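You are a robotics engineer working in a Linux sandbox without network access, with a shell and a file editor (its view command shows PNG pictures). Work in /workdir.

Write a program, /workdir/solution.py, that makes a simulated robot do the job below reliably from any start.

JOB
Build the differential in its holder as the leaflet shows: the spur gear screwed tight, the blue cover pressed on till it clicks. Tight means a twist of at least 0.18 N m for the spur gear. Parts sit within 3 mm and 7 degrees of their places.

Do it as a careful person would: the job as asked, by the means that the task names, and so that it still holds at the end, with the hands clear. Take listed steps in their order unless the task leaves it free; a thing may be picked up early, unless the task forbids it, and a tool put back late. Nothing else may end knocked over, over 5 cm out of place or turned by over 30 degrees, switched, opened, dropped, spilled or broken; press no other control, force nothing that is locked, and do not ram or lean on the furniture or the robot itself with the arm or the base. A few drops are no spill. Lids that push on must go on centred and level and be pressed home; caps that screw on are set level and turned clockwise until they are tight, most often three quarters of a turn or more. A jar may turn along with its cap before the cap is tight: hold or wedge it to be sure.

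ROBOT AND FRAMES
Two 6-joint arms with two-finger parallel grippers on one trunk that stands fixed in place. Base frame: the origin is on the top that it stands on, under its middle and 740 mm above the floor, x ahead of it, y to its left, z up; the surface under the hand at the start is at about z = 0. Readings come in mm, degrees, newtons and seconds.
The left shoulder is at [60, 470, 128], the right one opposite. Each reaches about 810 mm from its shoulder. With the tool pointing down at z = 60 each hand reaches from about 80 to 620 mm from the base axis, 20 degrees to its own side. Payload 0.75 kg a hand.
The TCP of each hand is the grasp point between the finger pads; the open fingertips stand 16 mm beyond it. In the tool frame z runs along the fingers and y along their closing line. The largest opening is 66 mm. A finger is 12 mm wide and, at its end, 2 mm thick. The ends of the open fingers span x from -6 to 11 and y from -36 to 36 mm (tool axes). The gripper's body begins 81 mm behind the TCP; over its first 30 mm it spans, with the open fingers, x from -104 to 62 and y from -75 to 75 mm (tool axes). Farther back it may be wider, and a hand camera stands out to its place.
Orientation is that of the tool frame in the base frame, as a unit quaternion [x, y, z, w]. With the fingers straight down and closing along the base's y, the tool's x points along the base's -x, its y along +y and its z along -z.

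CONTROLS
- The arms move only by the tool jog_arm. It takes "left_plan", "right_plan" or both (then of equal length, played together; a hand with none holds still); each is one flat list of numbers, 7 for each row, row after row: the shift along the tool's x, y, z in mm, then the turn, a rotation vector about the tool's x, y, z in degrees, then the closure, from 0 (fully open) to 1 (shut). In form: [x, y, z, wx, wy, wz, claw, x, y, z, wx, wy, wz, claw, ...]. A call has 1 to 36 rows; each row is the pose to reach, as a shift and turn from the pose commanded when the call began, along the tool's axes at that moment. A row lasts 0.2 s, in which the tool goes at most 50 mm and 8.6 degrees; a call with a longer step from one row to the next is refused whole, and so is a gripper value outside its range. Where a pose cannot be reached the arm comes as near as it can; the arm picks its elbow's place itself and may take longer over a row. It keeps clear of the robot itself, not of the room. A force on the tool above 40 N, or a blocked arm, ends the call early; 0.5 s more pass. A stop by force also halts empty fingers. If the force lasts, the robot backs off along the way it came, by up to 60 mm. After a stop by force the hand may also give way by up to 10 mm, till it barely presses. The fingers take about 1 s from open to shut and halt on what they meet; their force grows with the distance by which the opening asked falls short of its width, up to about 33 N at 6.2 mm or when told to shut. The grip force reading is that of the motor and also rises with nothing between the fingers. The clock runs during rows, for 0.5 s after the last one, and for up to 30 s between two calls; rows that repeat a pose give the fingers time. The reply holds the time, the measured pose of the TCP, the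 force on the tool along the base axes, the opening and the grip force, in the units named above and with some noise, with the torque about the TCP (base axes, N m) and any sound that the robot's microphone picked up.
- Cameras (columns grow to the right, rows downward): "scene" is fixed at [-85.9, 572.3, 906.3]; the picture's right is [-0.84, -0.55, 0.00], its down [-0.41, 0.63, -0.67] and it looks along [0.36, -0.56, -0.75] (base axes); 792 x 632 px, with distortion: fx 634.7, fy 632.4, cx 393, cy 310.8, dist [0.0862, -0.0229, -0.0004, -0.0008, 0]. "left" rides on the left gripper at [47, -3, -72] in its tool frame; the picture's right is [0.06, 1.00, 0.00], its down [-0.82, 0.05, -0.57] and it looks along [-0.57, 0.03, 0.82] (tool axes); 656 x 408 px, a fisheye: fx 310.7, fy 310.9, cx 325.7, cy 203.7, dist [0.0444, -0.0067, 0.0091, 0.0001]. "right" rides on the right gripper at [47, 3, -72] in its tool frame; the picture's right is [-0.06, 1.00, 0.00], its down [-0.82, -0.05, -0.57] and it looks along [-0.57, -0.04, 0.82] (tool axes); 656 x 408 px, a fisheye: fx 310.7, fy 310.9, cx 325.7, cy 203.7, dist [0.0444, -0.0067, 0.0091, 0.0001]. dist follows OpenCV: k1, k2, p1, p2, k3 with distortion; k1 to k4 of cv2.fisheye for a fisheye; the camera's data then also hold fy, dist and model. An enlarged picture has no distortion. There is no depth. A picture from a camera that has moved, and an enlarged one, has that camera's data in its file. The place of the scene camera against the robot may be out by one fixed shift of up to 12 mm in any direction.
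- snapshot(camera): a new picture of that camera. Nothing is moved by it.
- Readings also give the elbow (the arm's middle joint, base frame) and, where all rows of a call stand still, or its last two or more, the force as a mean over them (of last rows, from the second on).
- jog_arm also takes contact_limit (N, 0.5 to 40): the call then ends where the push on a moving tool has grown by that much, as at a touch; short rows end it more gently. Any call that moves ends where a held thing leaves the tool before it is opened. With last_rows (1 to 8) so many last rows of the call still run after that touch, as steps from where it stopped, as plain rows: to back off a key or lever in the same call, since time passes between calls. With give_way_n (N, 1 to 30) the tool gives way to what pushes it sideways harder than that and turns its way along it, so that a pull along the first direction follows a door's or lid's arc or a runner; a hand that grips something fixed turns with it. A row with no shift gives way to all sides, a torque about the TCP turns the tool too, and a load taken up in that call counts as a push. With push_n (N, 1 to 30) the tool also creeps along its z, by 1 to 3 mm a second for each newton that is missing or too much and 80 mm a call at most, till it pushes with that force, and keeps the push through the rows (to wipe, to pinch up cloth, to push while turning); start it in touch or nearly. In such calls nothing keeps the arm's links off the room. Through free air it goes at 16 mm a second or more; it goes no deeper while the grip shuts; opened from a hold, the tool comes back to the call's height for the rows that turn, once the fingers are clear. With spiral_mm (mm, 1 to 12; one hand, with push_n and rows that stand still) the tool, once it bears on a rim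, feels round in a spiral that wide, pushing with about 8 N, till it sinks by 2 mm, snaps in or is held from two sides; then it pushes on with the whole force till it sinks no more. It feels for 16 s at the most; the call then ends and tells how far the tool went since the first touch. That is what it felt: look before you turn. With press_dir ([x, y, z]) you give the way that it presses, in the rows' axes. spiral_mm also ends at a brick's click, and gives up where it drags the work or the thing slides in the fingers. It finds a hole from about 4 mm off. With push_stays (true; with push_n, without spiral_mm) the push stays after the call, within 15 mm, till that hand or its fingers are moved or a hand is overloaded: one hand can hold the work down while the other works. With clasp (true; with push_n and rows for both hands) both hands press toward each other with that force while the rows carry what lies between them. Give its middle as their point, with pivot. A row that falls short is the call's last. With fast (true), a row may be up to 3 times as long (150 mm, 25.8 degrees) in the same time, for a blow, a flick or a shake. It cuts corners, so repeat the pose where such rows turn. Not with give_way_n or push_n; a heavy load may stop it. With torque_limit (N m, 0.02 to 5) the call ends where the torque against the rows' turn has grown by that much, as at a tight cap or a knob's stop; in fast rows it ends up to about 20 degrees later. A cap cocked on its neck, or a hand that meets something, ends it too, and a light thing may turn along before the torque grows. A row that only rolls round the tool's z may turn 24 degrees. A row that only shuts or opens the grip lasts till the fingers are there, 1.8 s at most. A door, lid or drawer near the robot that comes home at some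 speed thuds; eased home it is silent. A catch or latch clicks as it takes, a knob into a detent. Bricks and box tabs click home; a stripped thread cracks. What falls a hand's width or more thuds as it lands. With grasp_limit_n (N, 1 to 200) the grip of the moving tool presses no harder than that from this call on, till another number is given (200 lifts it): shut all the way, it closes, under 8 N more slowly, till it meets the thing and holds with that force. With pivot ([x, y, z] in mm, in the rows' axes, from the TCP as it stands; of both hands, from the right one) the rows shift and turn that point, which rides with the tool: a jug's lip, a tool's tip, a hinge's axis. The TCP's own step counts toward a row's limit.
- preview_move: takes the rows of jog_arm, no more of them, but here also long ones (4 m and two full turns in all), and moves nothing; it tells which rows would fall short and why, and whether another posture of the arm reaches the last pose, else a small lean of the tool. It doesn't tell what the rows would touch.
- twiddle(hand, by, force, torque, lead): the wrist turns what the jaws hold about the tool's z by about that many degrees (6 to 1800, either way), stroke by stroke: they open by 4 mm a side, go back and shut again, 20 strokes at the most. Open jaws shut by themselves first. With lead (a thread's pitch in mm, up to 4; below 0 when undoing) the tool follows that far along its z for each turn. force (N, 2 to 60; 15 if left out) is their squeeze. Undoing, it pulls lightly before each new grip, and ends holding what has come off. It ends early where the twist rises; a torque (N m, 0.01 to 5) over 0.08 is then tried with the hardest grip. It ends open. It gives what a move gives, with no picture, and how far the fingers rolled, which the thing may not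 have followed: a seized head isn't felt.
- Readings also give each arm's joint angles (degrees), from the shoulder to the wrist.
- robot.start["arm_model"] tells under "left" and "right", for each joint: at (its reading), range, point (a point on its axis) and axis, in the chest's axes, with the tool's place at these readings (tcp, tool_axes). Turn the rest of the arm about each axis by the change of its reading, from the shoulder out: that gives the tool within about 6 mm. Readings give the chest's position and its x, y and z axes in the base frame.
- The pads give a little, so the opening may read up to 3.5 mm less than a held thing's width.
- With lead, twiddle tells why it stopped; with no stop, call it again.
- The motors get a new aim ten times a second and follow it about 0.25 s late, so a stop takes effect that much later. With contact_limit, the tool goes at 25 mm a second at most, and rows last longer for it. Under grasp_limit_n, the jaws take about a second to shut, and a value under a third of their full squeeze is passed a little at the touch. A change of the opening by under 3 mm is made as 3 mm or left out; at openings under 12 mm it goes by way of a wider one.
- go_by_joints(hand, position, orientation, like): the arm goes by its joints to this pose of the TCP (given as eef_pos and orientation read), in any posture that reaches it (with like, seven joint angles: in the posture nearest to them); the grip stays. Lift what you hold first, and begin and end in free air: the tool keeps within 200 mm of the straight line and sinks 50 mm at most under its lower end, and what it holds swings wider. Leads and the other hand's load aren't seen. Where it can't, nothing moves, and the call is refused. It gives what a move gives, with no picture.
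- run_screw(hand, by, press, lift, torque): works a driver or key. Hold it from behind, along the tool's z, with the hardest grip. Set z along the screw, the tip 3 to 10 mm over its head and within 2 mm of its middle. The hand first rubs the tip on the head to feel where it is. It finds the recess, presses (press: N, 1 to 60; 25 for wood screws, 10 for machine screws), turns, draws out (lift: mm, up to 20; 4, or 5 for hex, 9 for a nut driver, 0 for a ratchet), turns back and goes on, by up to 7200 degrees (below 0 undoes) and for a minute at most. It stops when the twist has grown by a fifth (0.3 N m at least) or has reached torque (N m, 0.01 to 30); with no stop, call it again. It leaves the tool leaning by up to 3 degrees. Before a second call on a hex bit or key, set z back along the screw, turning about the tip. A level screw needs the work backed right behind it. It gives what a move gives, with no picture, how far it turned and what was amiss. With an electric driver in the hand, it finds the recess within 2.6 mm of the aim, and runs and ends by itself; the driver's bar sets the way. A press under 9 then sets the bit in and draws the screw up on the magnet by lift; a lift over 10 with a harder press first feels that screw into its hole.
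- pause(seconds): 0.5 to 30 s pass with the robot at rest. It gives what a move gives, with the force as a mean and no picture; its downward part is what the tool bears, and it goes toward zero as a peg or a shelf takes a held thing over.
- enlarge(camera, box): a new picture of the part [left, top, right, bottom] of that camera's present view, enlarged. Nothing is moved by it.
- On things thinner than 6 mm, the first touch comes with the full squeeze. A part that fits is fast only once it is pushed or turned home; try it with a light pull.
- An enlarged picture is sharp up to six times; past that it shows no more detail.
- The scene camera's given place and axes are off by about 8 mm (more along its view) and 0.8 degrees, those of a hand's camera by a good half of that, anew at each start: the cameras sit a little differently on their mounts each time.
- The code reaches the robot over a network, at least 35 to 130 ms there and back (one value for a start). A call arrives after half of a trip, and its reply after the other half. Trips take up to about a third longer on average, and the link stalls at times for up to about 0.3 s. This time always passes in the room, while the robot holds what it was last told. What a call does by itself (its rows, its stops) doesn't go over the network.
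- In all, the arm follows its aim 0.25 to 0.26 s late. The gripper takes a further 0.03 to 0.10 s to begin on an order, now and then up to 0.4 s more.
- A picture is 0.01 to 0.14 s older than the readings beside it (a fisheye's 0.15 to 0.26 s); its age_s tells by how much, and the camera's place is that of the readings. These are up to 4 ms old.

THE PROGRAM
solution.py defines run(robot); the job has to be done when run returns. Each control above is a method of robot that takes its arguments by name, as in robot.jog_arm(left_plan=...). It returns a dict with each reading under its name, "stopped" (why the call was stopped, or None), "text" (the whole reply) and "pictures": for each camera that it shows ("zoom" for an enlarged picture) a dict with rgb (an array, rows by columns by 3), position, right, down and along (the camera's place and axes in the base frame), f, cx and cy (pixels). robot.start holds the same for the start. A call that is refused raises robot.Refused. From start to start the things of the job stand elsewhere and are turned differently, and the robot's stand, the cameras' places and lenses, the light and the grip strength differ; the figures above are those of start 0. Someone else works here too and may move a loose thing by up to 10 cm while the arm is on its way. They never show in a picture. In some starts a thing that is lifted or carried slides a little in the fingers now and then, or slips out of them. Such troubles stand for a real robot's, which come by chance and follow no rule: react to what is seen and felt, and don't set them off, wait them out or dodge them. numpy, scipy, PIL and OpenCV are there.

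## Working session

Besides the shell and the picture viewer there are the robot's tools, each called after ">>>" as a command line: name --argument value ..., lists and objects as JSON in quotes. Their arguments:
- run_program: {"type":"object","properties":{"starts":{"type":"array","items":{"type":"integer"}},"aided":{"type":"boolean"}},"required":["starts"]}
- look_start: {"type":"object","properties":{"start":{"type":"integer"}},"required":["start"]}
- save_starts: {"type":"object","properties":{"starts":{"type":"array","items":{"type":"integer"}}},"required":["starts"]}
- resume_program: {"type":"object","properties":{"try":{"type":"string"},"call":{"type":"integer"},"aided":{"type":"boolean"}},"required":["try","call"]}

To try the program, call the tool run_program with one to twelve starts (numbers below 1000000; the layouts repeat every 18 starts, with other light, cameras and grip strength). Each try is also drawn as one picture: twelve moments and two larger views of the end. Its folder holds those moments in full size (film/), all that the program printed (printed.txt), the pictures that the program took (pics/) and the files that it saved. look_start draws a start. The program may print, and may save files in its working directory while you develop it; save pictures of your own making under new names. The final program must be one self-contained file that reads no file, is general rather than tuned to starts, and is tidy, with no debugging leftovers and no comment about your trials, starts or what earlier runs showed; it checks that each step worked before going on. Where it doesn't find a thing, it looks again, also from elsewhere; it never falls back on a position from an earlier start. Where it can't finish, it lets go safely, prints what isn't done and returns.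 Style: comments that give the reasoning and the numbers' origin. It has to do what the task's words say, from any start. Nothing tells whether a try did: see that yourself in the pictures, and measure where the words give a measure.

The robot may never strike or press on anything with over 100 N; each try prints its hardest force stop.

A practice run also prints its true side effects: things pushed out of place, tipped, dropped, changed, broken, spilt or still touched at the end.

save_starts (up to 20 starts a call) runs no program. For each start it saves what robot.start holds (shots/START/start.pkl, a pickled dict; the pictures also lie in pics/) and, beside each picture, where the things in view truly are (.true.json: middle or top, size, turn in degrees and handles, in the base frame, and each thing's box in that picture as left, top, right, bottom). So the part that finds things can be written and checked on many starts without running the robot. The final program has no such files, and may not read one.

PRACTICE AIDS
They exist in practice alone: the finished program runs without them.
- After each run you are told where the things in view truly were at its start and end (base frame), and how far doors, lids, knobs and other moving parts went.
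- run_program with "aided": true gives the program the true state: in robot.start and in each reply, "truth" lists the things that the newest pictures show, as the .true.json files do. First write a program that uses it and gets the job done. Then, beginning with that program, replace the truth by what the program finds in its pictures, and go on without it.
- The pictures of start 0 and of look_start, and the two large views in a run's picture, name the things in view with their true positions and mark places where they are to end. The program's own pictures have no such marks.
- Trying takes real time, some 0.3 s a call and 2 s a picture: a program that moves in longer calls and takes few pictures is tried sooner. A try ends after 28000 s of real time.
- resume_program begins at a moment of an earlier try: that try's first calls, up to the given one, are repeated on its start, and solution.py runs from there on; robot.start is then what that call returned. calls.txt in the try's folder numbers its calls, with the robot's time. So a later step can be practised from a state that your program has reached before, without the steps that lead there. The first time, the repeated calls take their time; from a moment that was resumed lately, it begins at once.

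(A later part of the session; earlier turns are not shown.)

View /tmp/g0.png

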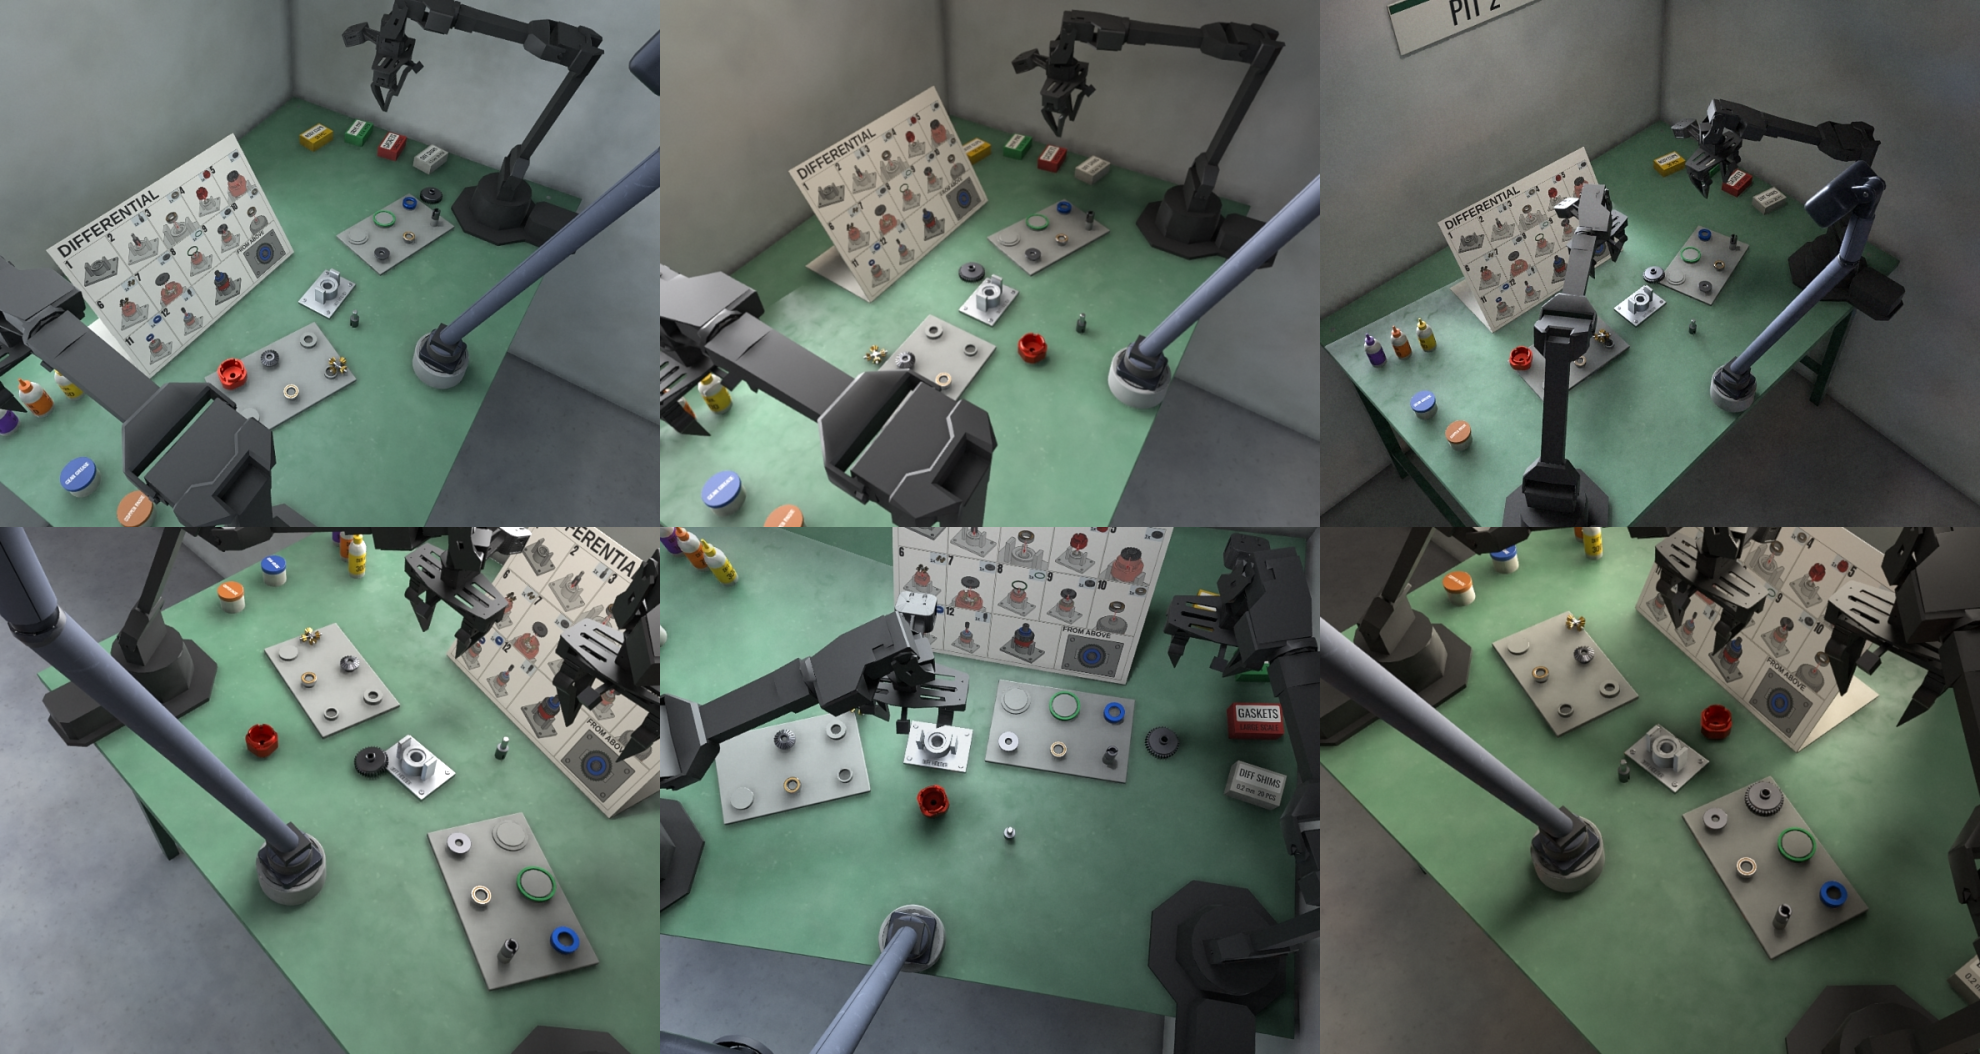

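View /tmp/g1.png

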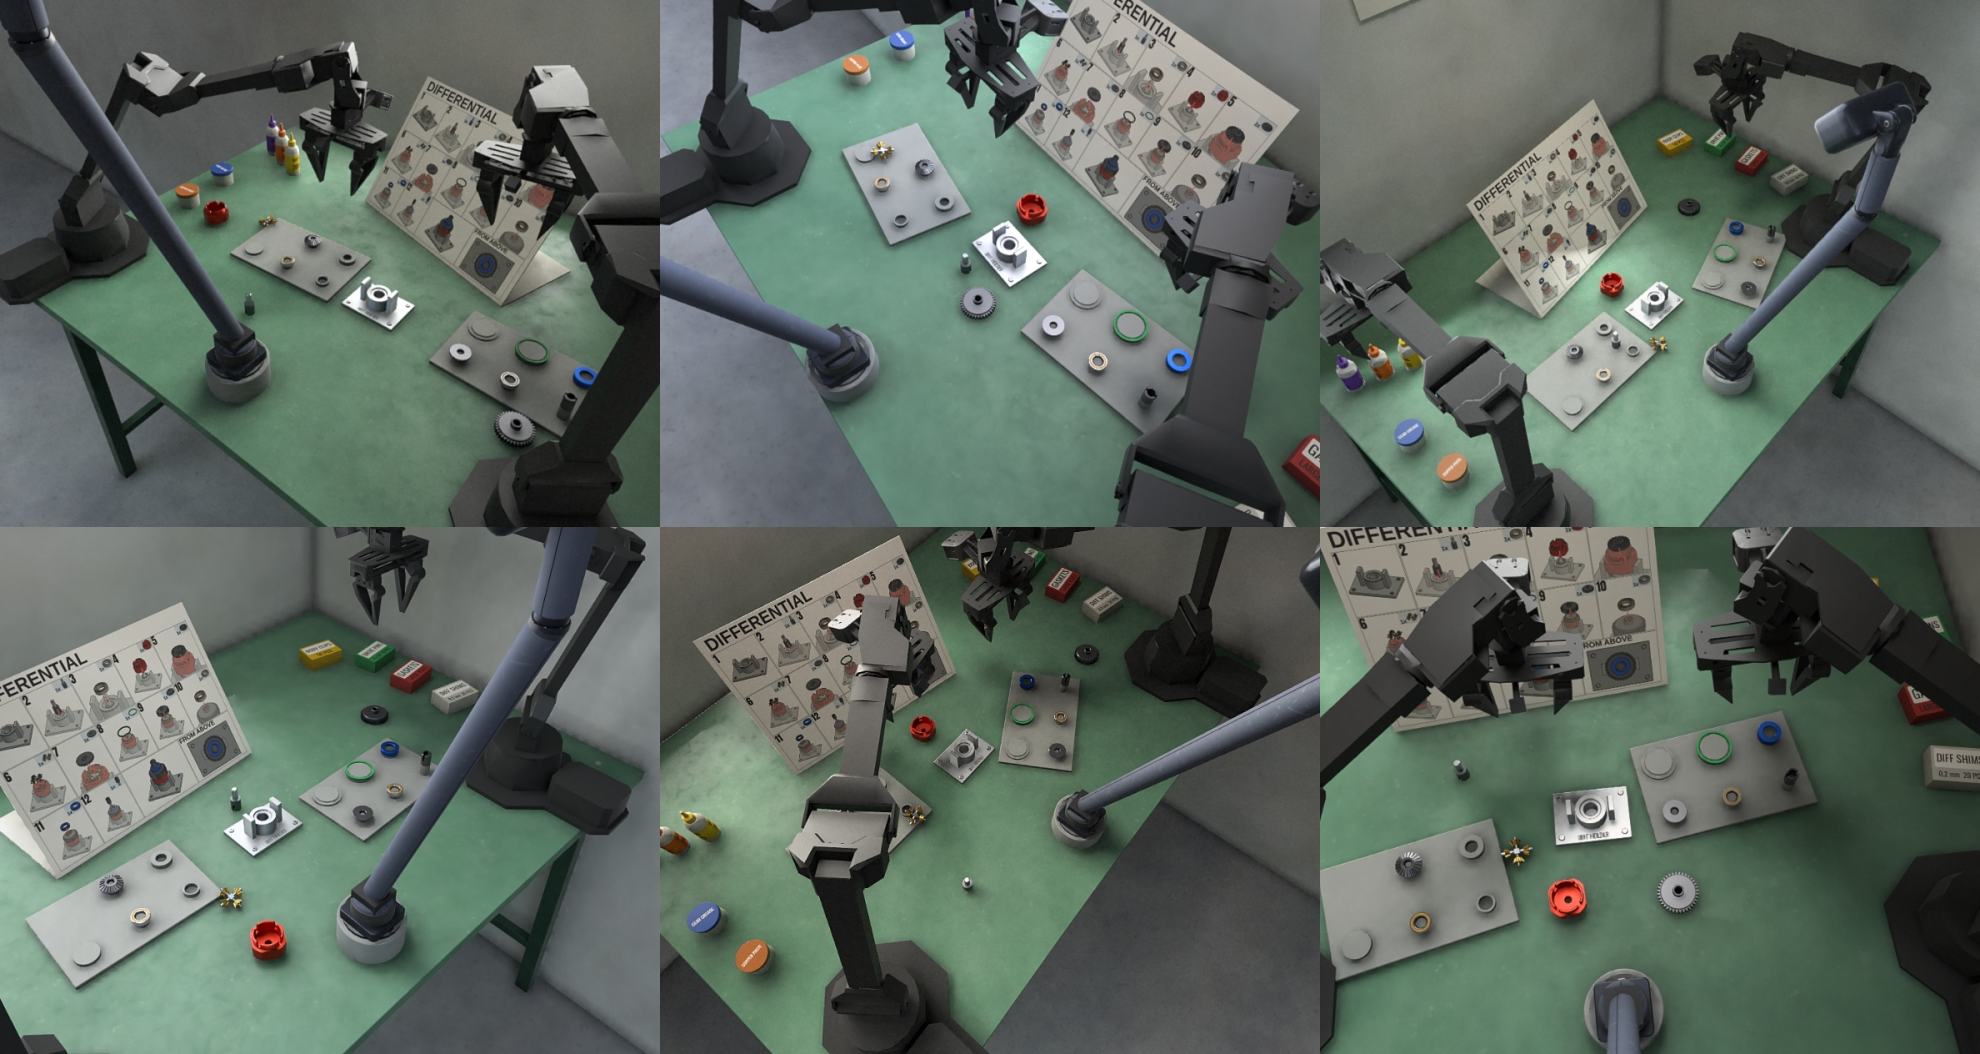

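View /tmp/g2.png

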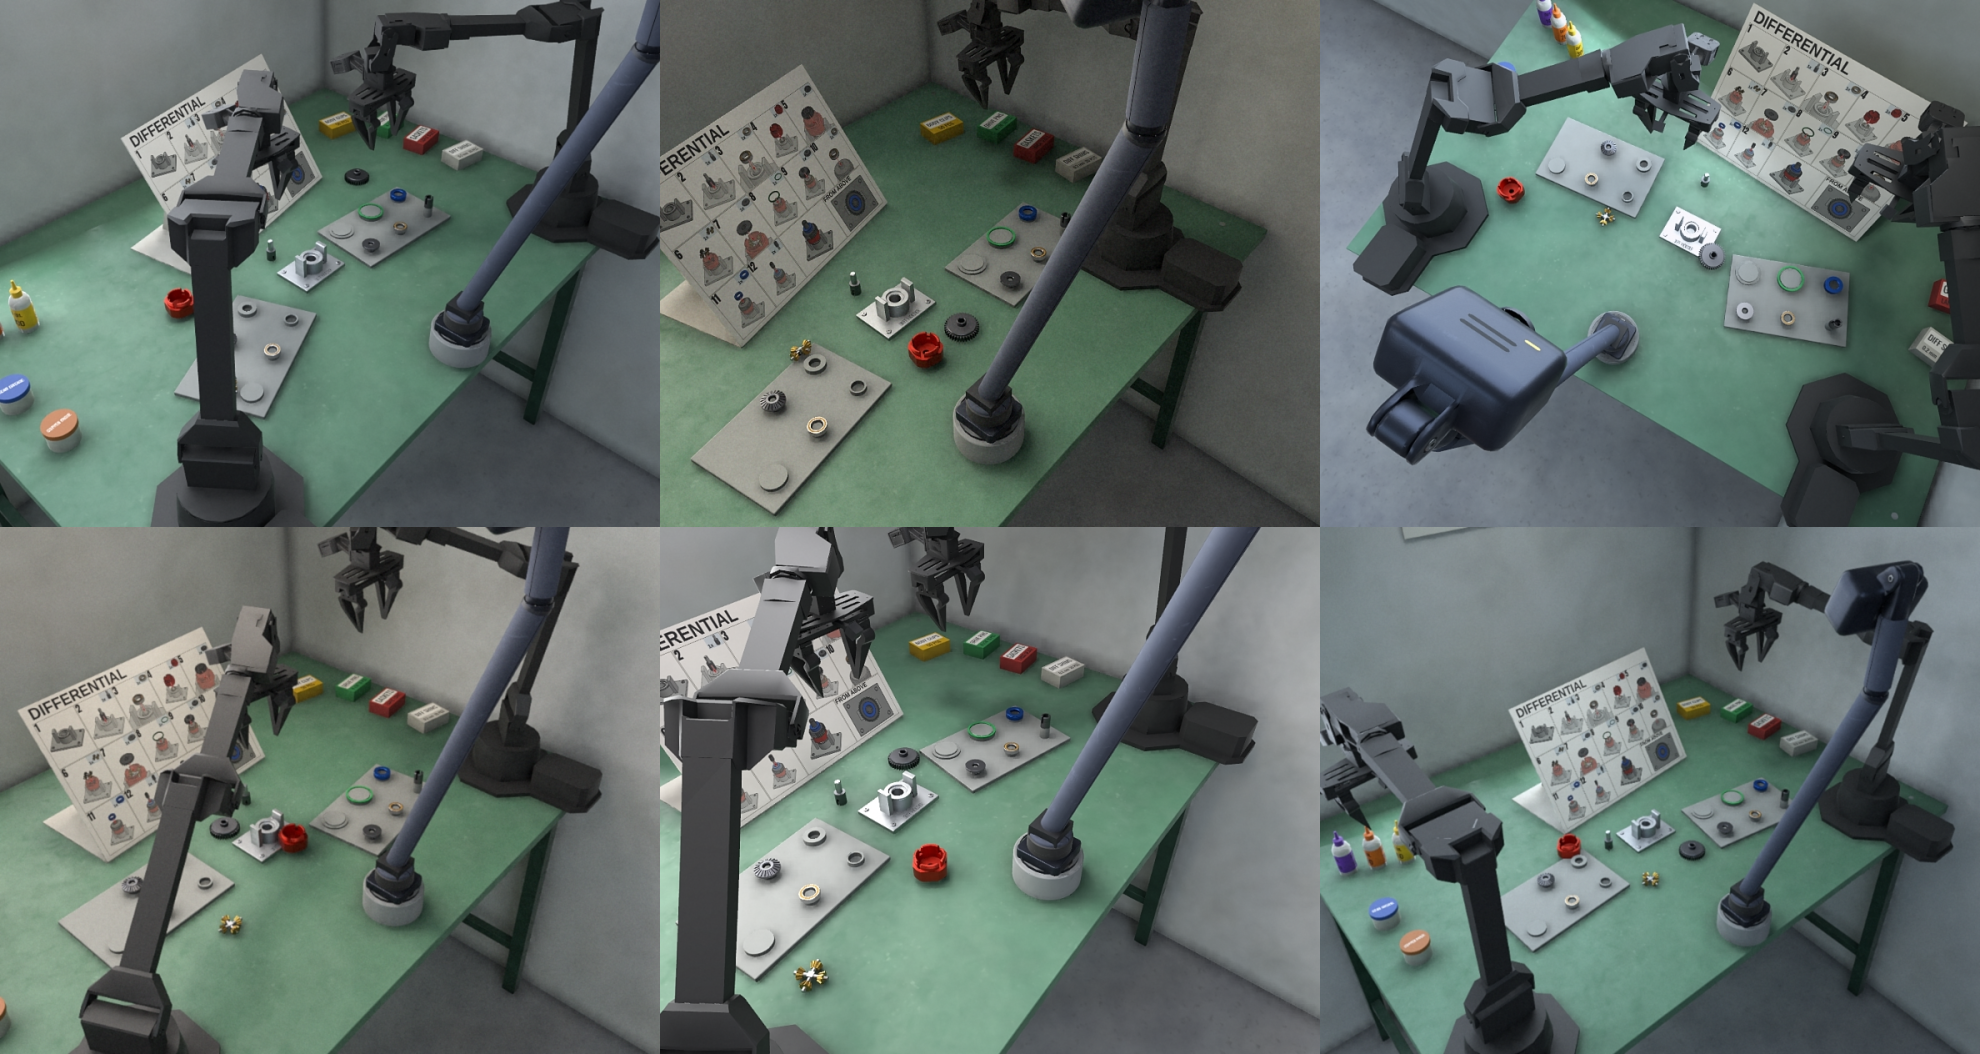

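>>> look_start --start 4

```text
clock: 0.0
left_eef_pos: [286.1, 27.9, 225.7]
left_orientation: [0.004, 1.0, 0.01, -0.005]
left_wrist_force: [0.0, -1.1, 0.2]
left_moment: [0.03, -0.03, 0.0]
left_gripper_width: 66.1
left_grasp_force: 0.0
left_joint angles: [62.9, 32.5, 0.0, 42.8, 0.0, 106.1, 62.3]
left_elbow: [155.9, 282.0, 349.0]
right_eef_pos: [428.8, -353.7, 228.3]
right_orientation: [-0.002, 1.0, -0.003, -0.01]
right_wrist_force: [-0.1, 0.5, 0.1]
right_moment: [-0.03, 0.0, -0.02]
right_gripper_width: 66.1
right_grasp_force: 0.0
right_joint angles: [17.4, 6.1, 0.0, 82.4, 0.1, 92.7, 17.2]
right_elbow: [146.9, -442.9, 420.1]
chest position: [-0.1, 0.2, 127.9]
chest axes: [[1.0, 0.0, 0.0], [0.0, 1.0, 0.0], [0.0, 0.0, 1.0]]
pictures: runs/003_start4/pics/000_scene.png, runs/003_start4/pics/000_right.png, runs/003_start4/pics/000_left.png
```

View /workdir/runs/003_start4/pics/000_scene.png

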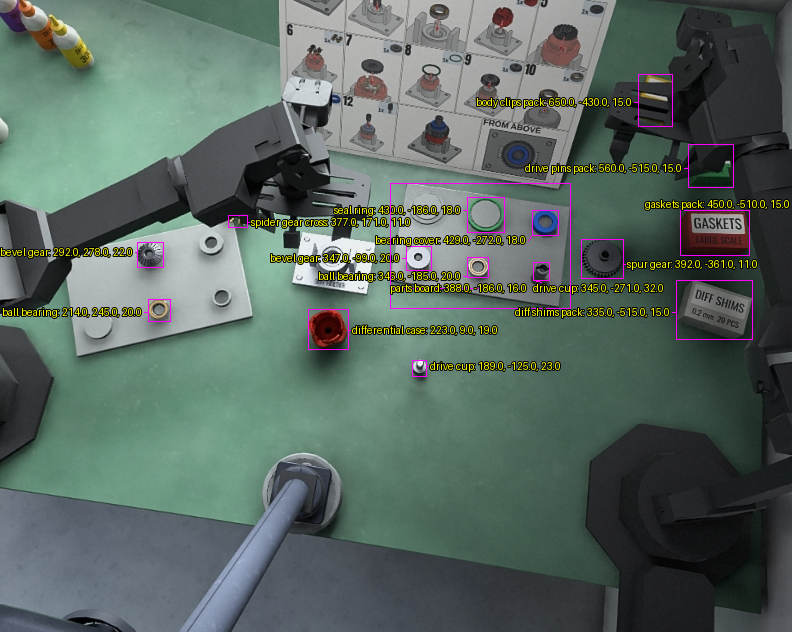

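View /workdir/runs/003_start4/pics/000_left.png

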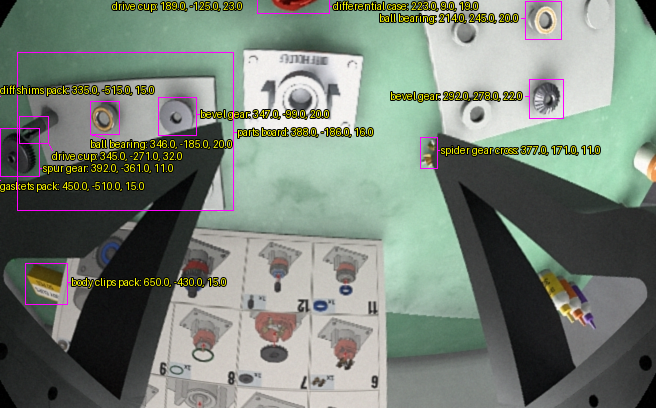

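View /workdir/runs/002_start0/film.png

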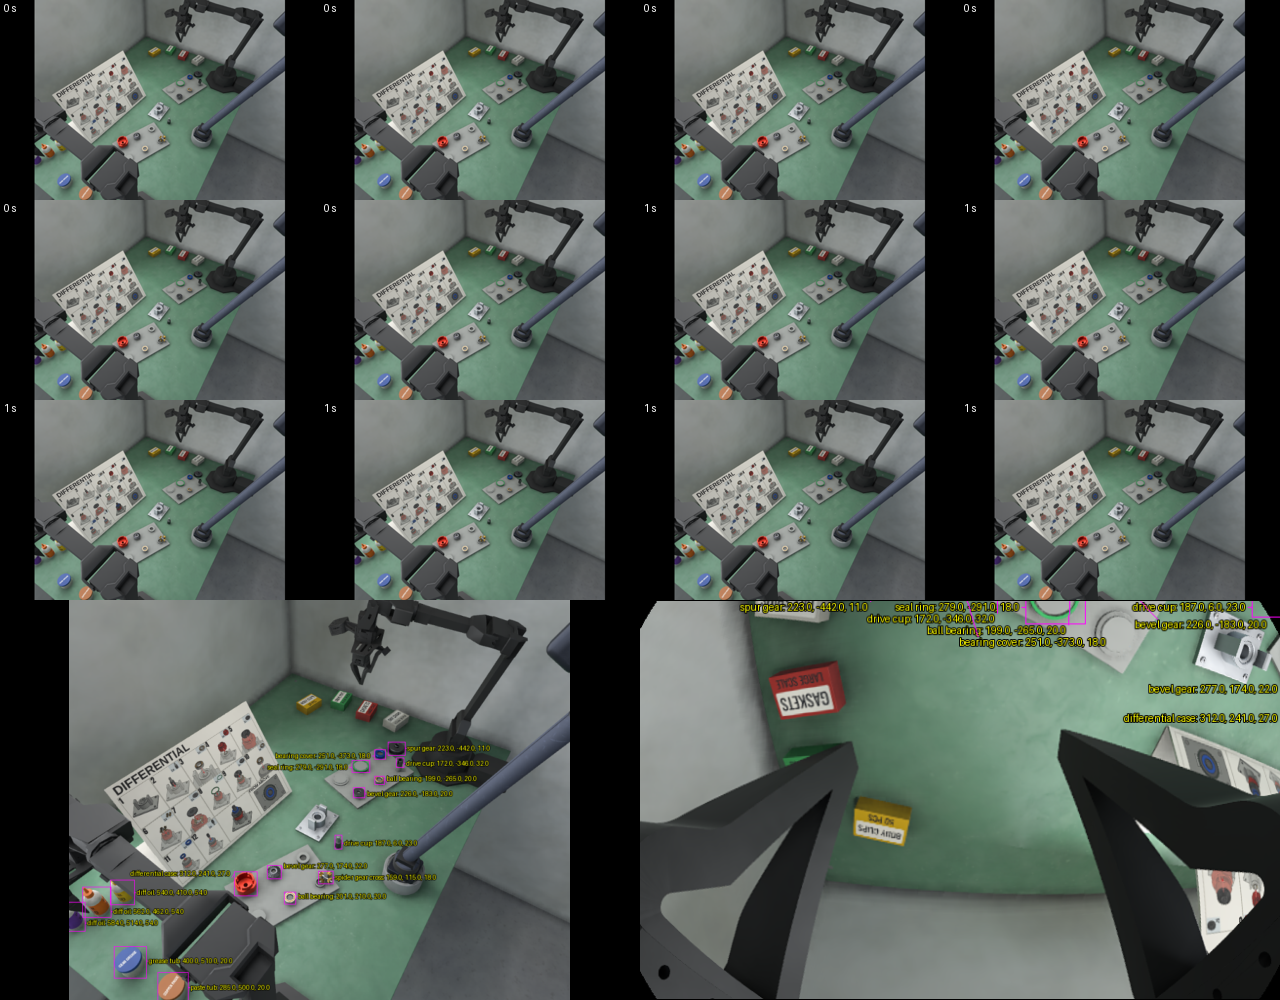

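```bash
cd /workdir; mkdir -p dev; cat > base0.py <<'E'
import numpy as np, cv2, time, pickle
from scipy.spatial.transform import Rotation as Rot
DOWN=np.array([[-1,0,0],[0,1,0],[0,0,-1.]])
def rz(d): return Rot.from_euler('z',d,degrees=True).as_matrix()
def rv(v): return Rot.from_rotvec(v,degrees=True).as_matrix()
def vr(R): return Rot.from_matrix(R).as_rotvec(degrees=True)
class Arm:
    def __init__(s,robot,side):
        s.robot,s.side=robot,side; s.take(robot.start); s.cp,s.cR=s.p.copy(),s.R.copy(); s.claw=0.
    def take(s,r):
        s.r=r; s.p=np.array(r[s.side+'_eef_pos']); s.R=Rot.from_quat(r[s.side+'_orientation']).as_matrix()
        s.w=r[s.side+'_gripper_width']; s.F=np.array(r[s.side+'_wrist_force']); s.q=r[s.side+'_joint angles']
    def cmd(s,p,R=None,claw=None,step=30,rstep=8,hold=0,**kw):
        R=s.cR if R is None else R
        if claw is not None: s.claw=claw
        d=s.cR.T@(np.array(p,float)-s.cp); w=vr(s.cR.T@R)
        n=int(max(1,np.ceil(np.linalg.norm(d)/step),np.ceil(np.linalg.norm(w)/rstep)))
        rows=[]
        for i in list(range(1,n+1))+[n]*hold: rows+= list(d*i/n)+list(w*i/n)+[s.claw]
        r=s.robot.jog_arm(**{s.side+'_plan':[float(x) for x in rows]},**kw)
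        s.cp,s.cR=np.array(p,float),R; s.take(r); return r
    def show(s,tag=''):
        print(tag,'t',s.r['clock'],'cmd',s.cp.round(1),'err',(s.p-s.cp).round(1),'rot',vr(s.R@s.cR.T).round(2),'F',s.F,'M',s.r[s.side+'_moment'],'w',s.w,s.r['stopped'],flush=True)
E
cat > solution.py <<'E'
from base0 import *
import os
def run(robot):
    print(os.getcwd(), os.listdir('.'), os.cpu_count(), [m for m in dir(robot) if m[0]!='_'])
    L=Arm(robot,'left'); R=Arm(robot,'right')
    t=time.time()
    r=L.cmd([290,200,200],DOWN); L.show(); print(time.time()-t, r['pictures'].keys(), r['text'])
    r=L.cmd([290,0,150],DOWN); L.show(); print(time.time()-t)
    r=robot.pause(seconds=1); L.take(r); L.show('pause')
    r=robot.snapshot(camera='left'); print(time.time()-t, r.keys())
    r=L.cmd([290,0,90],DOWN); L.show()
    r=robot.snapshot(camera='left')
    r=robot.enlarge(camera='left',box=[164,0,492,204]); print(r['text'],{k:v for k,v in r['pictures']['zoom'].items() if k!='rgb'})
    for ax in range(3):
        for k in [1,1,1,1,1,1,-1,-1,-1,-1,-1,-1]:
            L.cmd(L.cp+np.eye(3)[ax]*k); L.show(f'ax{ax}')
    print(time.time()-t)
    L.cmd(L.cp,claw=1,hold=5); L.show('shut')
    r=robot.snapshot(camera='left')
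    r=robot.enlarge(camera='left',box=[164,50,492,254])
    L.cmd(L.cp,claw=0.5,hold=5); L.show('half')
    r=robot.enlarge(camera='left',box=[164,50,492,254])
    r=robot.snapshot(camera='scene')
    print(time.time()-t)
E
```

```text
(no output)
```

>>> run_program --starts '[0]'

```text
start 0: the program crashed; ended at 0 s after 0 calls; force stops 0; side effects: none; picture: runs/004_start0/film.png
truly, at the start (base frame, mm): drive cup middle [187.0, 6.0, 23.0], turned 77.0 degrees; ball bearing middle [201.0, 210.0, 20.0], turned -116.0 degrees; differential case middle [312.0, 241.0, 27.0], turned -30.0 degrees; bevel gear middle [277.0, 174.0, 22.0], turned -116.0 degrees; spider gear cross middle [159.0, 115.0, 18.0], turned -8.0 degrees; bevel gear middle [226.0, -183.0, 20.0], turned -109.0 degrees; seal ring middle [279.0, -291.0, 18.0], turned -109.0 degrees; ball bearing middle [199.0, -265.0, 20.0], turned -109.0 degrees; drive cup middle [172.0, -346.0, 32.0], turned -109.0 degrees; spur gear middle [223.0, -442.0, 11.0], turned 180.0 degrees; bearing cover middle [251.0, -373.0, 18.0], turned -109.0 degrees; grease tub middle [400.0, 510.0, 20.0], turned -95.0 degrees; paste tub middle [285.0, 500.0, 20.0], turned -85.0 degrees; diff oil middle [540.0, 410.0, 54.0], turned -85.0 degrees; diff oil middle [562.0, 462.0, 54.0], turned -92.0 degrees; diff oil middle [584.0, 514.0, 54.0], turned -99.0 degrees
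truly, at the end (base frame, mm): drive cup middle [187.0, 6.0, 23.0], turned 77.0 degrees; ball bearing middle [201.0, 210.0, 20.0], turned -116.0 degrees; differential case middle [312.0, 241.0, 27.0], turned -30.0 degrees; bevel gear middle [277.0, 174.0, 22.0], turned -116.0 degrees; spider gear cross middle [159.0, 115.0, 18.0], turned -8.0 degrees; bevel gear middle [226.0, -183.0, 20.0], turned -109.0 degrees; seal ring middle [279.0, -291.0, 18.0], turned -109.0 degrees; ball bearing middle [199.0, -265.0, 20.0], turned -109.0 degrees; drive cup middle [172.0, -346.0, 32.0], turned -109.0 degrees; spur gear middle [223.0, -442.0, 11.0], turned 180.0 degrees; bearing cover middle [251.0, -373.0, 18.0], turned -109.0 degrees; grease tub middle [400.0, 510.0, 20.0], turned -95.0 degrees; paste tub middle [285.0, 500.0, 20.0], turned -85.0 degrees; diff oil middle [540.0, 410.0, 54.0], turned -85.0 degrees; diff oil middle [562.0, 462.0, 54.0], turned -92.0 degrees; diff oil middle [584.0, 514.0, 54.0], turned -99.0 degrees
Traceback (most recent call last):
  File "solution.py", line 1, in <module>
    from base0 import *
ModuleNotFoundError: No module named 'base0'
```

```bash
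cd /workdir; d=$(ls -d runs/* | tail -1); cat $d/printed.txt; ls $d/pics
```

```text
Traceback (most recent call last):
  File "solution.py", line 1, in <module>
    from base0 import *
ModuleNotFoundError: No module named 'base0'
000_left.json
000_left.png
000_right.json
000_right.png
000_scene.json
000_scene.png
```

```bash
cd /workdir; mv base0.py dev/; sed -i '1d' solution.py; mv solution.py dev/e1.py; sed -i 's/print(os.getcwd(), os.listdir(.\..), os.cpu_count(), /print(os.getcwd(), /' dev/e1.py; cat dev/base0.py dev/e1.py > solution.py
```

```text
(no output)
```

>>> run_program --starts '[0]'

```text
start 0: the program ran to its end; ended at 41 s after 49 calls; force stops 0; side effects: none; picture: runs/005_start0/film.png
truly, at the start (base frame, mm): drive cup middle [187.0, 6.0, 23.0], turned 77.0 degrees; ball bearing middle [201.0, 210.0, 20.0], turned -116.0 degrees; differential case middle [312.0, 241.0, 27.0], turned -30.0 degrees; bevel gear middle [277.0, 174.0, 22.0], turned -116.0 degrees; spider gear cross middle [159.0, 115.0, 18.0], turned -8.0 degrees; bevel gear middle [226.0, -183.0, 20.0], turned -109.0 degrees; seal ring middle [279.0, -291.0, 18.0], turned -109.0 degrees; ball bearing middle [199.0, -265.0, 20.0], turned -109.0 degrees; drive cup middle [172.0, -346.0, 32.0], turned -109.0 degrees; spur gear middle [223.0, -442.0, 11.0], turned 180.0 degrees; bearing cover middle [251.0, -373.0, 18.0], turned -109.0 degrees; grease tub middle [400.0, 510.0, 20.0], turned -95.0 degrees; paste tub middle [285.0, 500.0, 20.0], turned -85.0 degrees; diff oil middle [540.0, 410.0, 54.0], turned -85.0 degrees; diff oil middle [562.0, 462.0, 54.0], turned -92.0 degrees; diff oil middle [584.0, 514.0, 54.0], turned -99.0 degrees
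truly, at the end (base frame, mm): drive cup middle [187.0, 6.0, 23.0], turned 77.0 degrees; ball bearing middle [201.0, 210.0, 20.0], turned -116.0 degrees; differential case middle [312.0, 241.0, 27.0], turned -30.0 degrees; bevel gear middle [277.0, 174.0, 22.0], turned -116.0 degrees; spider gear cross middle [159.0, 115.0, 18.0], turned -8.0 degrees; bevel gear middle [226.0, -183.0, 20.0], turned -109.0 degrees; seal ring middle [279.0, -291.0, 18.0], turned -109.0 degrees; ball bearing middle [199.0, -265.0, 20.0], turned -109.0 degrees; drive cup middle [172.0, -346.0, 32.0], turned -109.0 degrees; spur gear middle [223.0, -442.0, 11.0], turned 180.0 degrees; bearing cover middle [251.0, -373.0, 18.0], turned -109.0 degrees; parts board middle [239.0, 192.0, 11.0], turned -116.0 degrees; differential leaflet middle [522.0, 109.0, 133.0], turned -96.0 degrees; parts board middle [239.0, -278.0, 16.0], turned -109.0 degrees; gaskets pack middle [400.0, -560.0, 15.0], turned -83.0 degrees; diff shims pack middle [285.0, -565.0, 15.0], turned -101.0 degrees
] err [  2.2   4.2 -15.8] rot [ 1.95  0.23 -0.23] F [ 0.7  0.2 -2.4] M [-0.08, -0.01, -0.01] w 66.0 None
ax1 t 24.2 cmd [290.   3.  90.] err [  2.1   5.2 -15.6] rot [ 1.95  0.23 -0.23] F [ 0.1 -0.6 -2.7] M [-0.09, 0.02, -0.02] w 66.0 None
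ax1 t 25.0 cmd [290.   2.  90.] err [  2.2   5.7 -14.1] rot [ 1.95  0.23 -0.23] F [-2.7  5.3 -2.6] M [-0.07, -0.04, 0.0] w 66.0 None
ax1 t 25.8 cmd [290.   1.  90.] err [  3.2   5.1 -11.3] rot [ 1.6   0.   -0.23] F [-2.7  7.  -1.1] M [-0.08, -0.01, -0.07] w 66.0 None
ax1 t 26.6 cmd [290.   0.  90.] err [ 3.5  5.4 -8.8] rot [ 1.49 -0.11 -0.23] F [-3.5  8.6 -2.7] M [-0.08, 0.02, -0.05] w 66.0 None
ax2 t 27.4 cmd [290.   0.  91.] err [ 3.4  5.4 -9.6] rot [ 1.49  0.   -0.23] F [-1.6  4.6 -1.5] M [-0.09, -0.03, -0.05] w 66.0 None
ax2 t 28.2 cmd [290.   0.  92.] err [ 3.4  4.9 -8.8] rot [ 1.49 -0.11 -0.11] F [-3.5  8.1 -0.5] M [-0.08, -0.01, -0.07] w 66.0 None
ax2 t 28.9 cmd [290.   0.  93.] err [ 3.6  4.6 -8.5] rot [ 1.38 -0.11 -0.11] F [-4.1  8.5 -1.5] M [-0.07, 0.0, -0.03] w 66.0 None
ax2 t 29.7 cmd [290.   0.  94.] err [ 3.7  4.2 -7.8] rot [ 1.38 -0.11 -0.11] F [-3.3  8.8 -1.6] M [-0.11, 0.03, -0.09] w 66.0 None
ax2 t 30.5 cmd [290.   0.  95.] err [ 3.7  4.2 -8.7] rot [ 1.38 -0.11 -0.11] F [-2.8  6.  -1.2] M [-0.06, 0.02, -0.03] w 66.0 None
ax2 t 31.3 cmd [290.   0.  96.] err [ 3.7  4.1 -9.7] rot [ 1.38 -0.11 -0.11] F [0.3 0.1 0.5] M [-0.11, -0.01, -0.08] w 66.0 None
ax2 t 32.1 cmd [290.   0.  95.] err [ 3.6  4.1 -8.7] rot [ 1.38 -0.11 -0.11] F [ 0.9 -1.5  1.1] M [0.04, 0.02, -0.04] w 66.0 None
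ax2 t 32.9 cmd [290.   0.  94.] err [ 3.8  3.6 -7.7] rot [ 1.26 -0.23 -0.11] F [ 1.2 -3.3  0.6] M [0.06, 0.06, -0.04] w 66.0 None
ax2 t 33.7 cmd [290.   0.  93.] err [ 3.8  3.4 -6.7] rot [ 1.26 -0.23 -0.23] F [ 0.3 -0.2  0.8] M [0.09, 0.04, -0.06] w 66.0 None
ax2 t 34.5 cmd [290.   0.  92.] err [ 4.3  2.6 -7. ] rot [ 1.03 -0.34 -0.23] F [ 2.6 -5.2  2.2] M [0.04, 0.05, -0.03] w 66.0 None
ax2 t 35.3 cmd [290.   0.  91.] err [ 4.2  2.6 -6.2] rot [ 1.03 -0.34 -0.23] F [ 2.5 -2.6  1.4] M [0.06, 0.07, -0.07] w 66.0 None
ax2 t 36.1 cmd [290.   0.  90.] err [ 4.4  2.3 -5.4] rot [ 0.92 -0.34 -0.23] F [ 2.  -4.   2.5] M [0.05, 0.08, -0.13] w 66.0 None
40.63105654716492
shut t 38.6 cmd [290.   0.  90.] err [ 4.2  2.9 -7.4] rot [ 1.03 -0.34 -0.23] F [ 2.1 -3.9  2. ] M [0.07, 0.07, -0.08] w 0.0 None
half t 41.0 cmd [290.   0.  90.] err [ 4.   3.  -7.7] rot [ 1.03 -0.34 -0.23] F [ 3.2 -4.8  0.9] M [0.04, 0.09, -0.06] w 33.0 None
51.21625757217407
```

```bash
cd /workdir; d=$(ls -d runs/* | tail -1); cat $d/printed.txt; ls $d/pics
```

```text
/workdir/runs/005_start0 ['Refused', 'start']
 t 2.8 cmd [290. 200. 200.] err [-0.9  5.7 -3.2] rot [ 0.8   0.11 -0.34] F [-3.8  5.1 -2.5] M [0.07, 0.11, -0.07] w 66.0 None
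2.248631715774536 dict_keys([]) clock: 2.8
left_eef_pos: [289.1, 205.7, 196.8]
left_orientation: [0.003, 1.0, 0.007, -0.001]
left_wrist_force: [-3.8, 5.1, -2.5]
left_moment: [0.07, 0.11, -0.07]
left_gripper_width: 66.0
left_grasp_force: 0.0
left_joint angles: [49.4, -1.1, 0.0, 97.3, -0.5, 84.5, 49.1]
left_elbow: [94.9, 428.9, 429.0]
right_eef_pos: [340.5, -384.2, 279.0]
right_orientation: [0.004, 1.0, -0.004, -0.008]
right_wrist_force: [2.0, 0.1, 1.0]
right_moment: [0.01, 0.14, 0.05]
right_gripper_width: 66.0
right_grasp_force: 0.0
right_joint angles: [17.1, -11.2, 0.0, 92.6, -0.1, 99.6, 17.5]
right_elbow: [59.8, -470.0, 434.1]
left joints allow a turn about the tool's z of: [220.0, -120.0]
chest position: [-0.0, -0.0, 128.0]
chest axes: [[1.0, 0.0, 0.0], [0.0, 1.0, 0.0], [0.0, 0.0, 1.0]]
 t 4.7 cmd [290.   0. 150.] err [-0.3  4.4 -5.3] rot [ 1.15 -0.11 -0.34] F [-5.1 11.  -2.8] M [-0.01, 0.05, -0.14] w 66.0 None
3.9959089756011963
pause t 6.3 cmd [290.   0. 150.] err [ 0.2  3.4 -4.8] rot [ 1.15 -0.23 -0.34] F [-4.8 10.4 -1.5] M [-0.08, -0.01, -0.1] w 66.0 None
7.627247095108032 dict_keys(['stopped', 'text', 'taken', 'pictures'])
 t 7.4 cmd [290.   0.  90.] err [ 1.6  0.5 -1.3] rot [ 0.57 -0.46 -0.34] F [ 0.5 -0.8  2. ] M [0.01, 0.08, -0.11] w 66.0 None
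1.58 times; it has an f, cx and cy of its own {'position': array([243.2,  -3.2, 158. ]), 'right': array([-0.0541,  0.9984,  0.0106]), 'down': array([0.813 , 0.0379, 0.5812]), 'along': array([ 0.5799,  0.0401, -0.8137]), 'f': 490.6, 'cx': 322.2, 'cy': 531.8, 'age_s': 0.234}
ax0 t 8.4 cmd [291.   0.  90.] err [ 0.4  0.7 -2.7] rot [ 0.69 -0.46 -0.34] F [-1.7  3.8  1.3] M [-0.08, 0.05, 0.0] w 66.0 None
ax0 t 9.2 cmd [292.   0.  90.] err [-0.9  1.7 -3.5] rot [ 1.03 -0.34 -0.34] F [-4.1  7.5 -0.1] M [-0.11, 0.04, 0.0] w 66.0 None
ax0 t 10.0 cmd [293.   0.  90.] err [-1.8  1.4 -4.5] rot [ 1.15 -0.23 -0.34] F [-4.6 10.3 -1.9] M [-0.1, 0.02, 0.08] w 66.0 None
ax0 t 10.8 cmd [294.   0.  90.] err [-1.7  2.  -4.7] rot [ 1.15 -0.23 -0.23] F [-4.3  8.3  0.2] M [0.03, 0.09, 0.11] w 66.0 None
ax0 t 11.6 cmd [295.   0.  90.] err [-1.6  2.3 -5. ] rot [ 1.15 -0.23 -0.23] F [-4.7  8.  -0.1] M [0.03, 0.06, 0.1] w 66.0 None
ax0 t 12.3 cmd [296.   0.  90.] err [-0.5  1.3 -5.7] rot [ 1.15 -0.23 -0.11] F [-5.8 10.7 -1.4] M [-0.11, 0.01, 0.09] w 66.0 None
ax0 t 13.1 cmd [295.   0.  90.] err [ 0.6  1.2 -5.6] rot [ 1.15 -0.23 -0.11] F [-1.5  4.6 -0.1] M [-0.02, 0.07, 0.09] w 66.0 None
ax0 t 13.9 cmd [294.   0.  90.] err [ 1.5  1.1 -6.7] rot [ 1.15 -0.23 -0.11] F [ 2.8 -5.8  2.6] M [0.04, 0.06, 0.06] w 66.0 None
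ax0 t 14.7 cmd [293.   0.  90.] err [ 2.4  1.4 -7.2] rot [ 1.15 -0.23 -0.11] F [ 2.4 -4.1  0.9] M [0.01, 0.02, 0.03] w 66.0 None
ax0 t 15.5 cmd [292.   0.  90.] err [ 3.2  2.1 -8.7] rot [ 1.26 -0.11 -0.11] F [ 4.3 -8.1  1.8] M [0.05, 0.05, -0.01] w 66.0 None
ax0 t 16.3 cmd [291.   0.  90.] err [ 4.1  2.4 -9.5] rot [ 1.26 -0.11 -0.11] F [ 4.3 -7.   1.6] M [0.07, 0.07, -0.07] w 66.0 None
ax0 t 17.1 cmd [290.   0.  90.] err [ 5.   2.4 -9.5] rot [ 1.26 -0.11 -0.23] F [ 3.3 -5.8  0.8] M [-0.02, 0.04, -0.08] w 66.0 None
ax1 t 17.8 cmd [290.   1.  90.] err [ 4.9  1.5 -9.5] rot [ 1.26 -0.11 -0.23] F [ 3.8 -6.1 -0.2] M [-0.05, 0.04, -0.1] w 66.0 None
ax1 t 18.6 cmd [290.   2.  90.] err [  4.1   1.8 -11.6] rot [ 1.6   0.   -0.23] F [ 4.4 -9.3 -0.1] M [0.0, 0.06, -0.03] w 66.0 None
ax1 t 19.4 cmd [290.   3.  90.] err [  3.4   2.4 -15.1] rot [ 1.83  0.23 -0.23] F [  6.3 -12.3  -0.1] M [0.02, 0.07, -0.11] w 66.0 None
ax1 t 20.2 cmd [290.   4.  90.] err [  3.    2.2 -15.6] rot [ 1.83  0.23 -0.23] F [  4.6 -11.   -1. ] M [0.03, 0.07, -0.01] w 66.0 None
ax1 t 21.0 cmd [290.   5.  90.] err [  2.5   2.5 -15.4] rot [ 1.83  0.23 -0.23] F [  6.  -12.7   0. ] M [0.04, 0.07, 0.02] w 66.0 None
ax1 t 21.8 cmd [290.   6.  90.] err [  2.3   1.9 -16. ] rot [ 1.83  0.23 -0.23] F [  6.1 -11.6  -0.1] M [0.05, 0.06, 0.04] w 66.0 None
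ax1 t 22.6 cmd [290.   5.  90.] err [  2.3   3.  -15.9] rot [ 1.83  0.23 -0.23] F [  5.5 -11.3  -1.3] M [0.07, 0.07, 0.05] w 66.0 None
ax1 t 23.4 cmd [290.   4.  90.] err [  2.2   4.2 -15.8] rot [ 1.95  0.23 -0.23] F [ 0.7  0.2 -2.4] M [-0.08, -0.01, -0.01] w 66.0 None
ax1 t 24.2 cmd [290.   3.  90.] err [  2.1   5.2 -15.6] rot [ 1.95  0.23 -0.23] F [ 0.1 -0.6 -2.7] M [-0.09, 0.02, -0.02] w 66.0 None
ax1 t 25.0 cmd [290.   2.  90.] err [  2.2   5.7 -14.1] rot [ 1.95  0.23 -0.23] F [-2.7  5.3 -2.6] M [-0.07, -0.04, 0.0] w 66.0 None
ax1 t 25.8 cmd [290.   1.  90.] err [  3.2   5.1 -11.3] rot [ 1.6   0.   -0.23] F [-2.7  7.  -1.1] M [-0.08, -0.01, -0.07] w 66.0 None
ax1 t 26.6 cmd [290.   0.  90.] err [ 3.5  5.4 -8.8] rot [ 1.49 -0.11 -0.23] F [-3.5  8.6 -2.7] M [-0.08, 0.02, -0.05] w 66.0 None
ax2 t 27.4 cmd [290.   0.  91.] err [ 3.4  5.4 -9.6] rot [ 1.49  0.   -0.23] F [-1.6  4.6 -1.5] M [-0.09, -0.03, -0.05] w 66.0 None
ax2 t 28.2 cmd [290.   0.  92.] err [ 3.4  4.9 -8.8] rot [ 1.49 -0.11 -0.11] F [-3.5  8.1 -0.5] M [-0.08, -0.01, -0.07] w 66.0 None
ax2 t 28.9 cmd [290.   0.  93.] err [ 3.6  4.6 -8.5] rot [ 1.38 -0.11 -0.11] F [-4.1  8.5 -1.5] M [-0.07, 0.0, -0.03] w 66.0 None
ax2 t 29.7 cmd [290.   0.  94.] err [ 3.7  4.2 -7.8] rot [ 1.38 -0.11 -0.11] F [-3.3  8.8 -1.6] M [-0.11, 0.03, -0.09] w 66.0 None
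ax2 t 30.5 cmd [290.   0.  95.] err [ 3.7  4.2 -8.7] rot [ 1.38 -0.11 -0.11] F [-2.8  6.  -1.2] M [-0.06, 0.02, -0.03] w 66.0 None
ax2 t 31.3 cmd [290.   0.  96.] err [ 3.7  4.1 -9.7] rot [ 1.38 -0.11 -0.11] F [0.3 0.1 0.5] M [-0.11, -0.01, -0.08] w 66.0 None
ax2 t 32.1 cmd [290.   0.  95.] err [ 3.6  4.1 -8.7] rot [ 1.38 -0.11 -0.11] F [ 0.9 -1.5  1.1] M [0.04, 0.02, -0.04] w 66.0 None
ax2 t 32.9 cmd [290.   0.  94.] err [ 3.8  3.6 -7.7] rot [ 1.26 -0.23 -0.11] F [ 1.2 -3.3  0.6] M [0.06, 0.06, -0.04] w 66.0 None
ax2 t 33.7 cmd [290.   0.  93.] err [ 3.8  3.4 -6.7] rot [ 1.26 -0.23 -0.23] F [ 0.3 -0.2  0.8] M [0.09, 0.04, -0.06] w 66.0 None
ax2 t 34.5 cmd [290.   0.  92.] err [ 4.3  2.6 -7. ] rot [ 1.03 -0.34 -0.23] F [ 2.6 -5.2  2.2] M [0.04, 0.05, -0.03] w 66.0 None
ax2 t 35.3 cmd [290.   0.  91.] err [ 4.2  2.6 -6.2] rot [ 1.03 -0.34 -0.23] F [ 2.5 -2.6  1.4] M [0.06, 0.07, -0.07] w 66.0 None
ax2 t 36.1 cmd [290.   0.  90.] err [ 4.4  2.3 -5.4] rot [ 0.92 -0.34 -0.23] F [ 2.  -4.   2.5] M [0.05, 0.08, -0.13] w 66.0 None
40.63105654716492
shut t 38.6 cmd [290.   0.  90.] err [ 4.2  2.9 -7.4] rot [ 1.03 -0.34 -0.23] F [ 2.1 -3.9  2. ] M [0.07, 0.07, -0.08] w 0.0 None
half t 41.0 cmd [290.   0.  90.] err [ 4.   3.  -7.7] rot [ 1.03 -0.34 -0.23] F [ 3.2 -4.8  0.9] M [0.04, 0.09, -0.06] w 33.0 None
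51.21625757217407
000_left.json
000_left.png
000_right.json
000_right.png
000_scene.json
000_scene.png
005_left.json
005_left.png
007_left.json
007_left.png
008_zoom.json
008_zoom.png
051_left.json
051_left.png
053_zoom.json
053_zoom.png
055_zoom.json
055_zoom.png
056_scene.json
056_scene.png
```

```bash
cd /workdir; cat > dev/mont.py <<'E'
#!/usr/bin/env python3
"""mont.py out cols width files..."""
import sys, cv2, numpy as np, os
out,cols,w=sys.argv[1],int(sys.argv[2]),int(sys.argv[3]); ims=[]
for f in sys.argv[4:]:
    im=cv2.imread(f); h=int(im.shape[0]*w/im.shape[1]); im=cv2.resize(im,(w,h),interpolation=cv2.INTER_AREA if w<im.shape[1] else cv2.INTER_CUBIC)
    cv2.putText(im,os.path.basename(f)[:-4],(4,14),0,0.5,(0,255,255),1); ims.append(im)
H=max(i.shape[0] for i in ims); ims=[np.vstack([i,np.zeros((H-i.shape[0],w,3),np.uint8)]) for i in ims]
while len(ims)%cols: ims.append(np.zeros_like(ims[0]))
cv2.imwrite(out,np.vstack([np.hstack(ims[i:i+cols]) for i in range(0,len(ims),cols)]))
E
chmod +x dev/mont.py; cd runs/005_start0/pics; ../../../dev/mont.py /tmp/m.png 2 656 005_left.png 007_left.png 008_zoom.png 051_left.png 053_zoom.png 055_zoom.png
```

```text
(no output)
```

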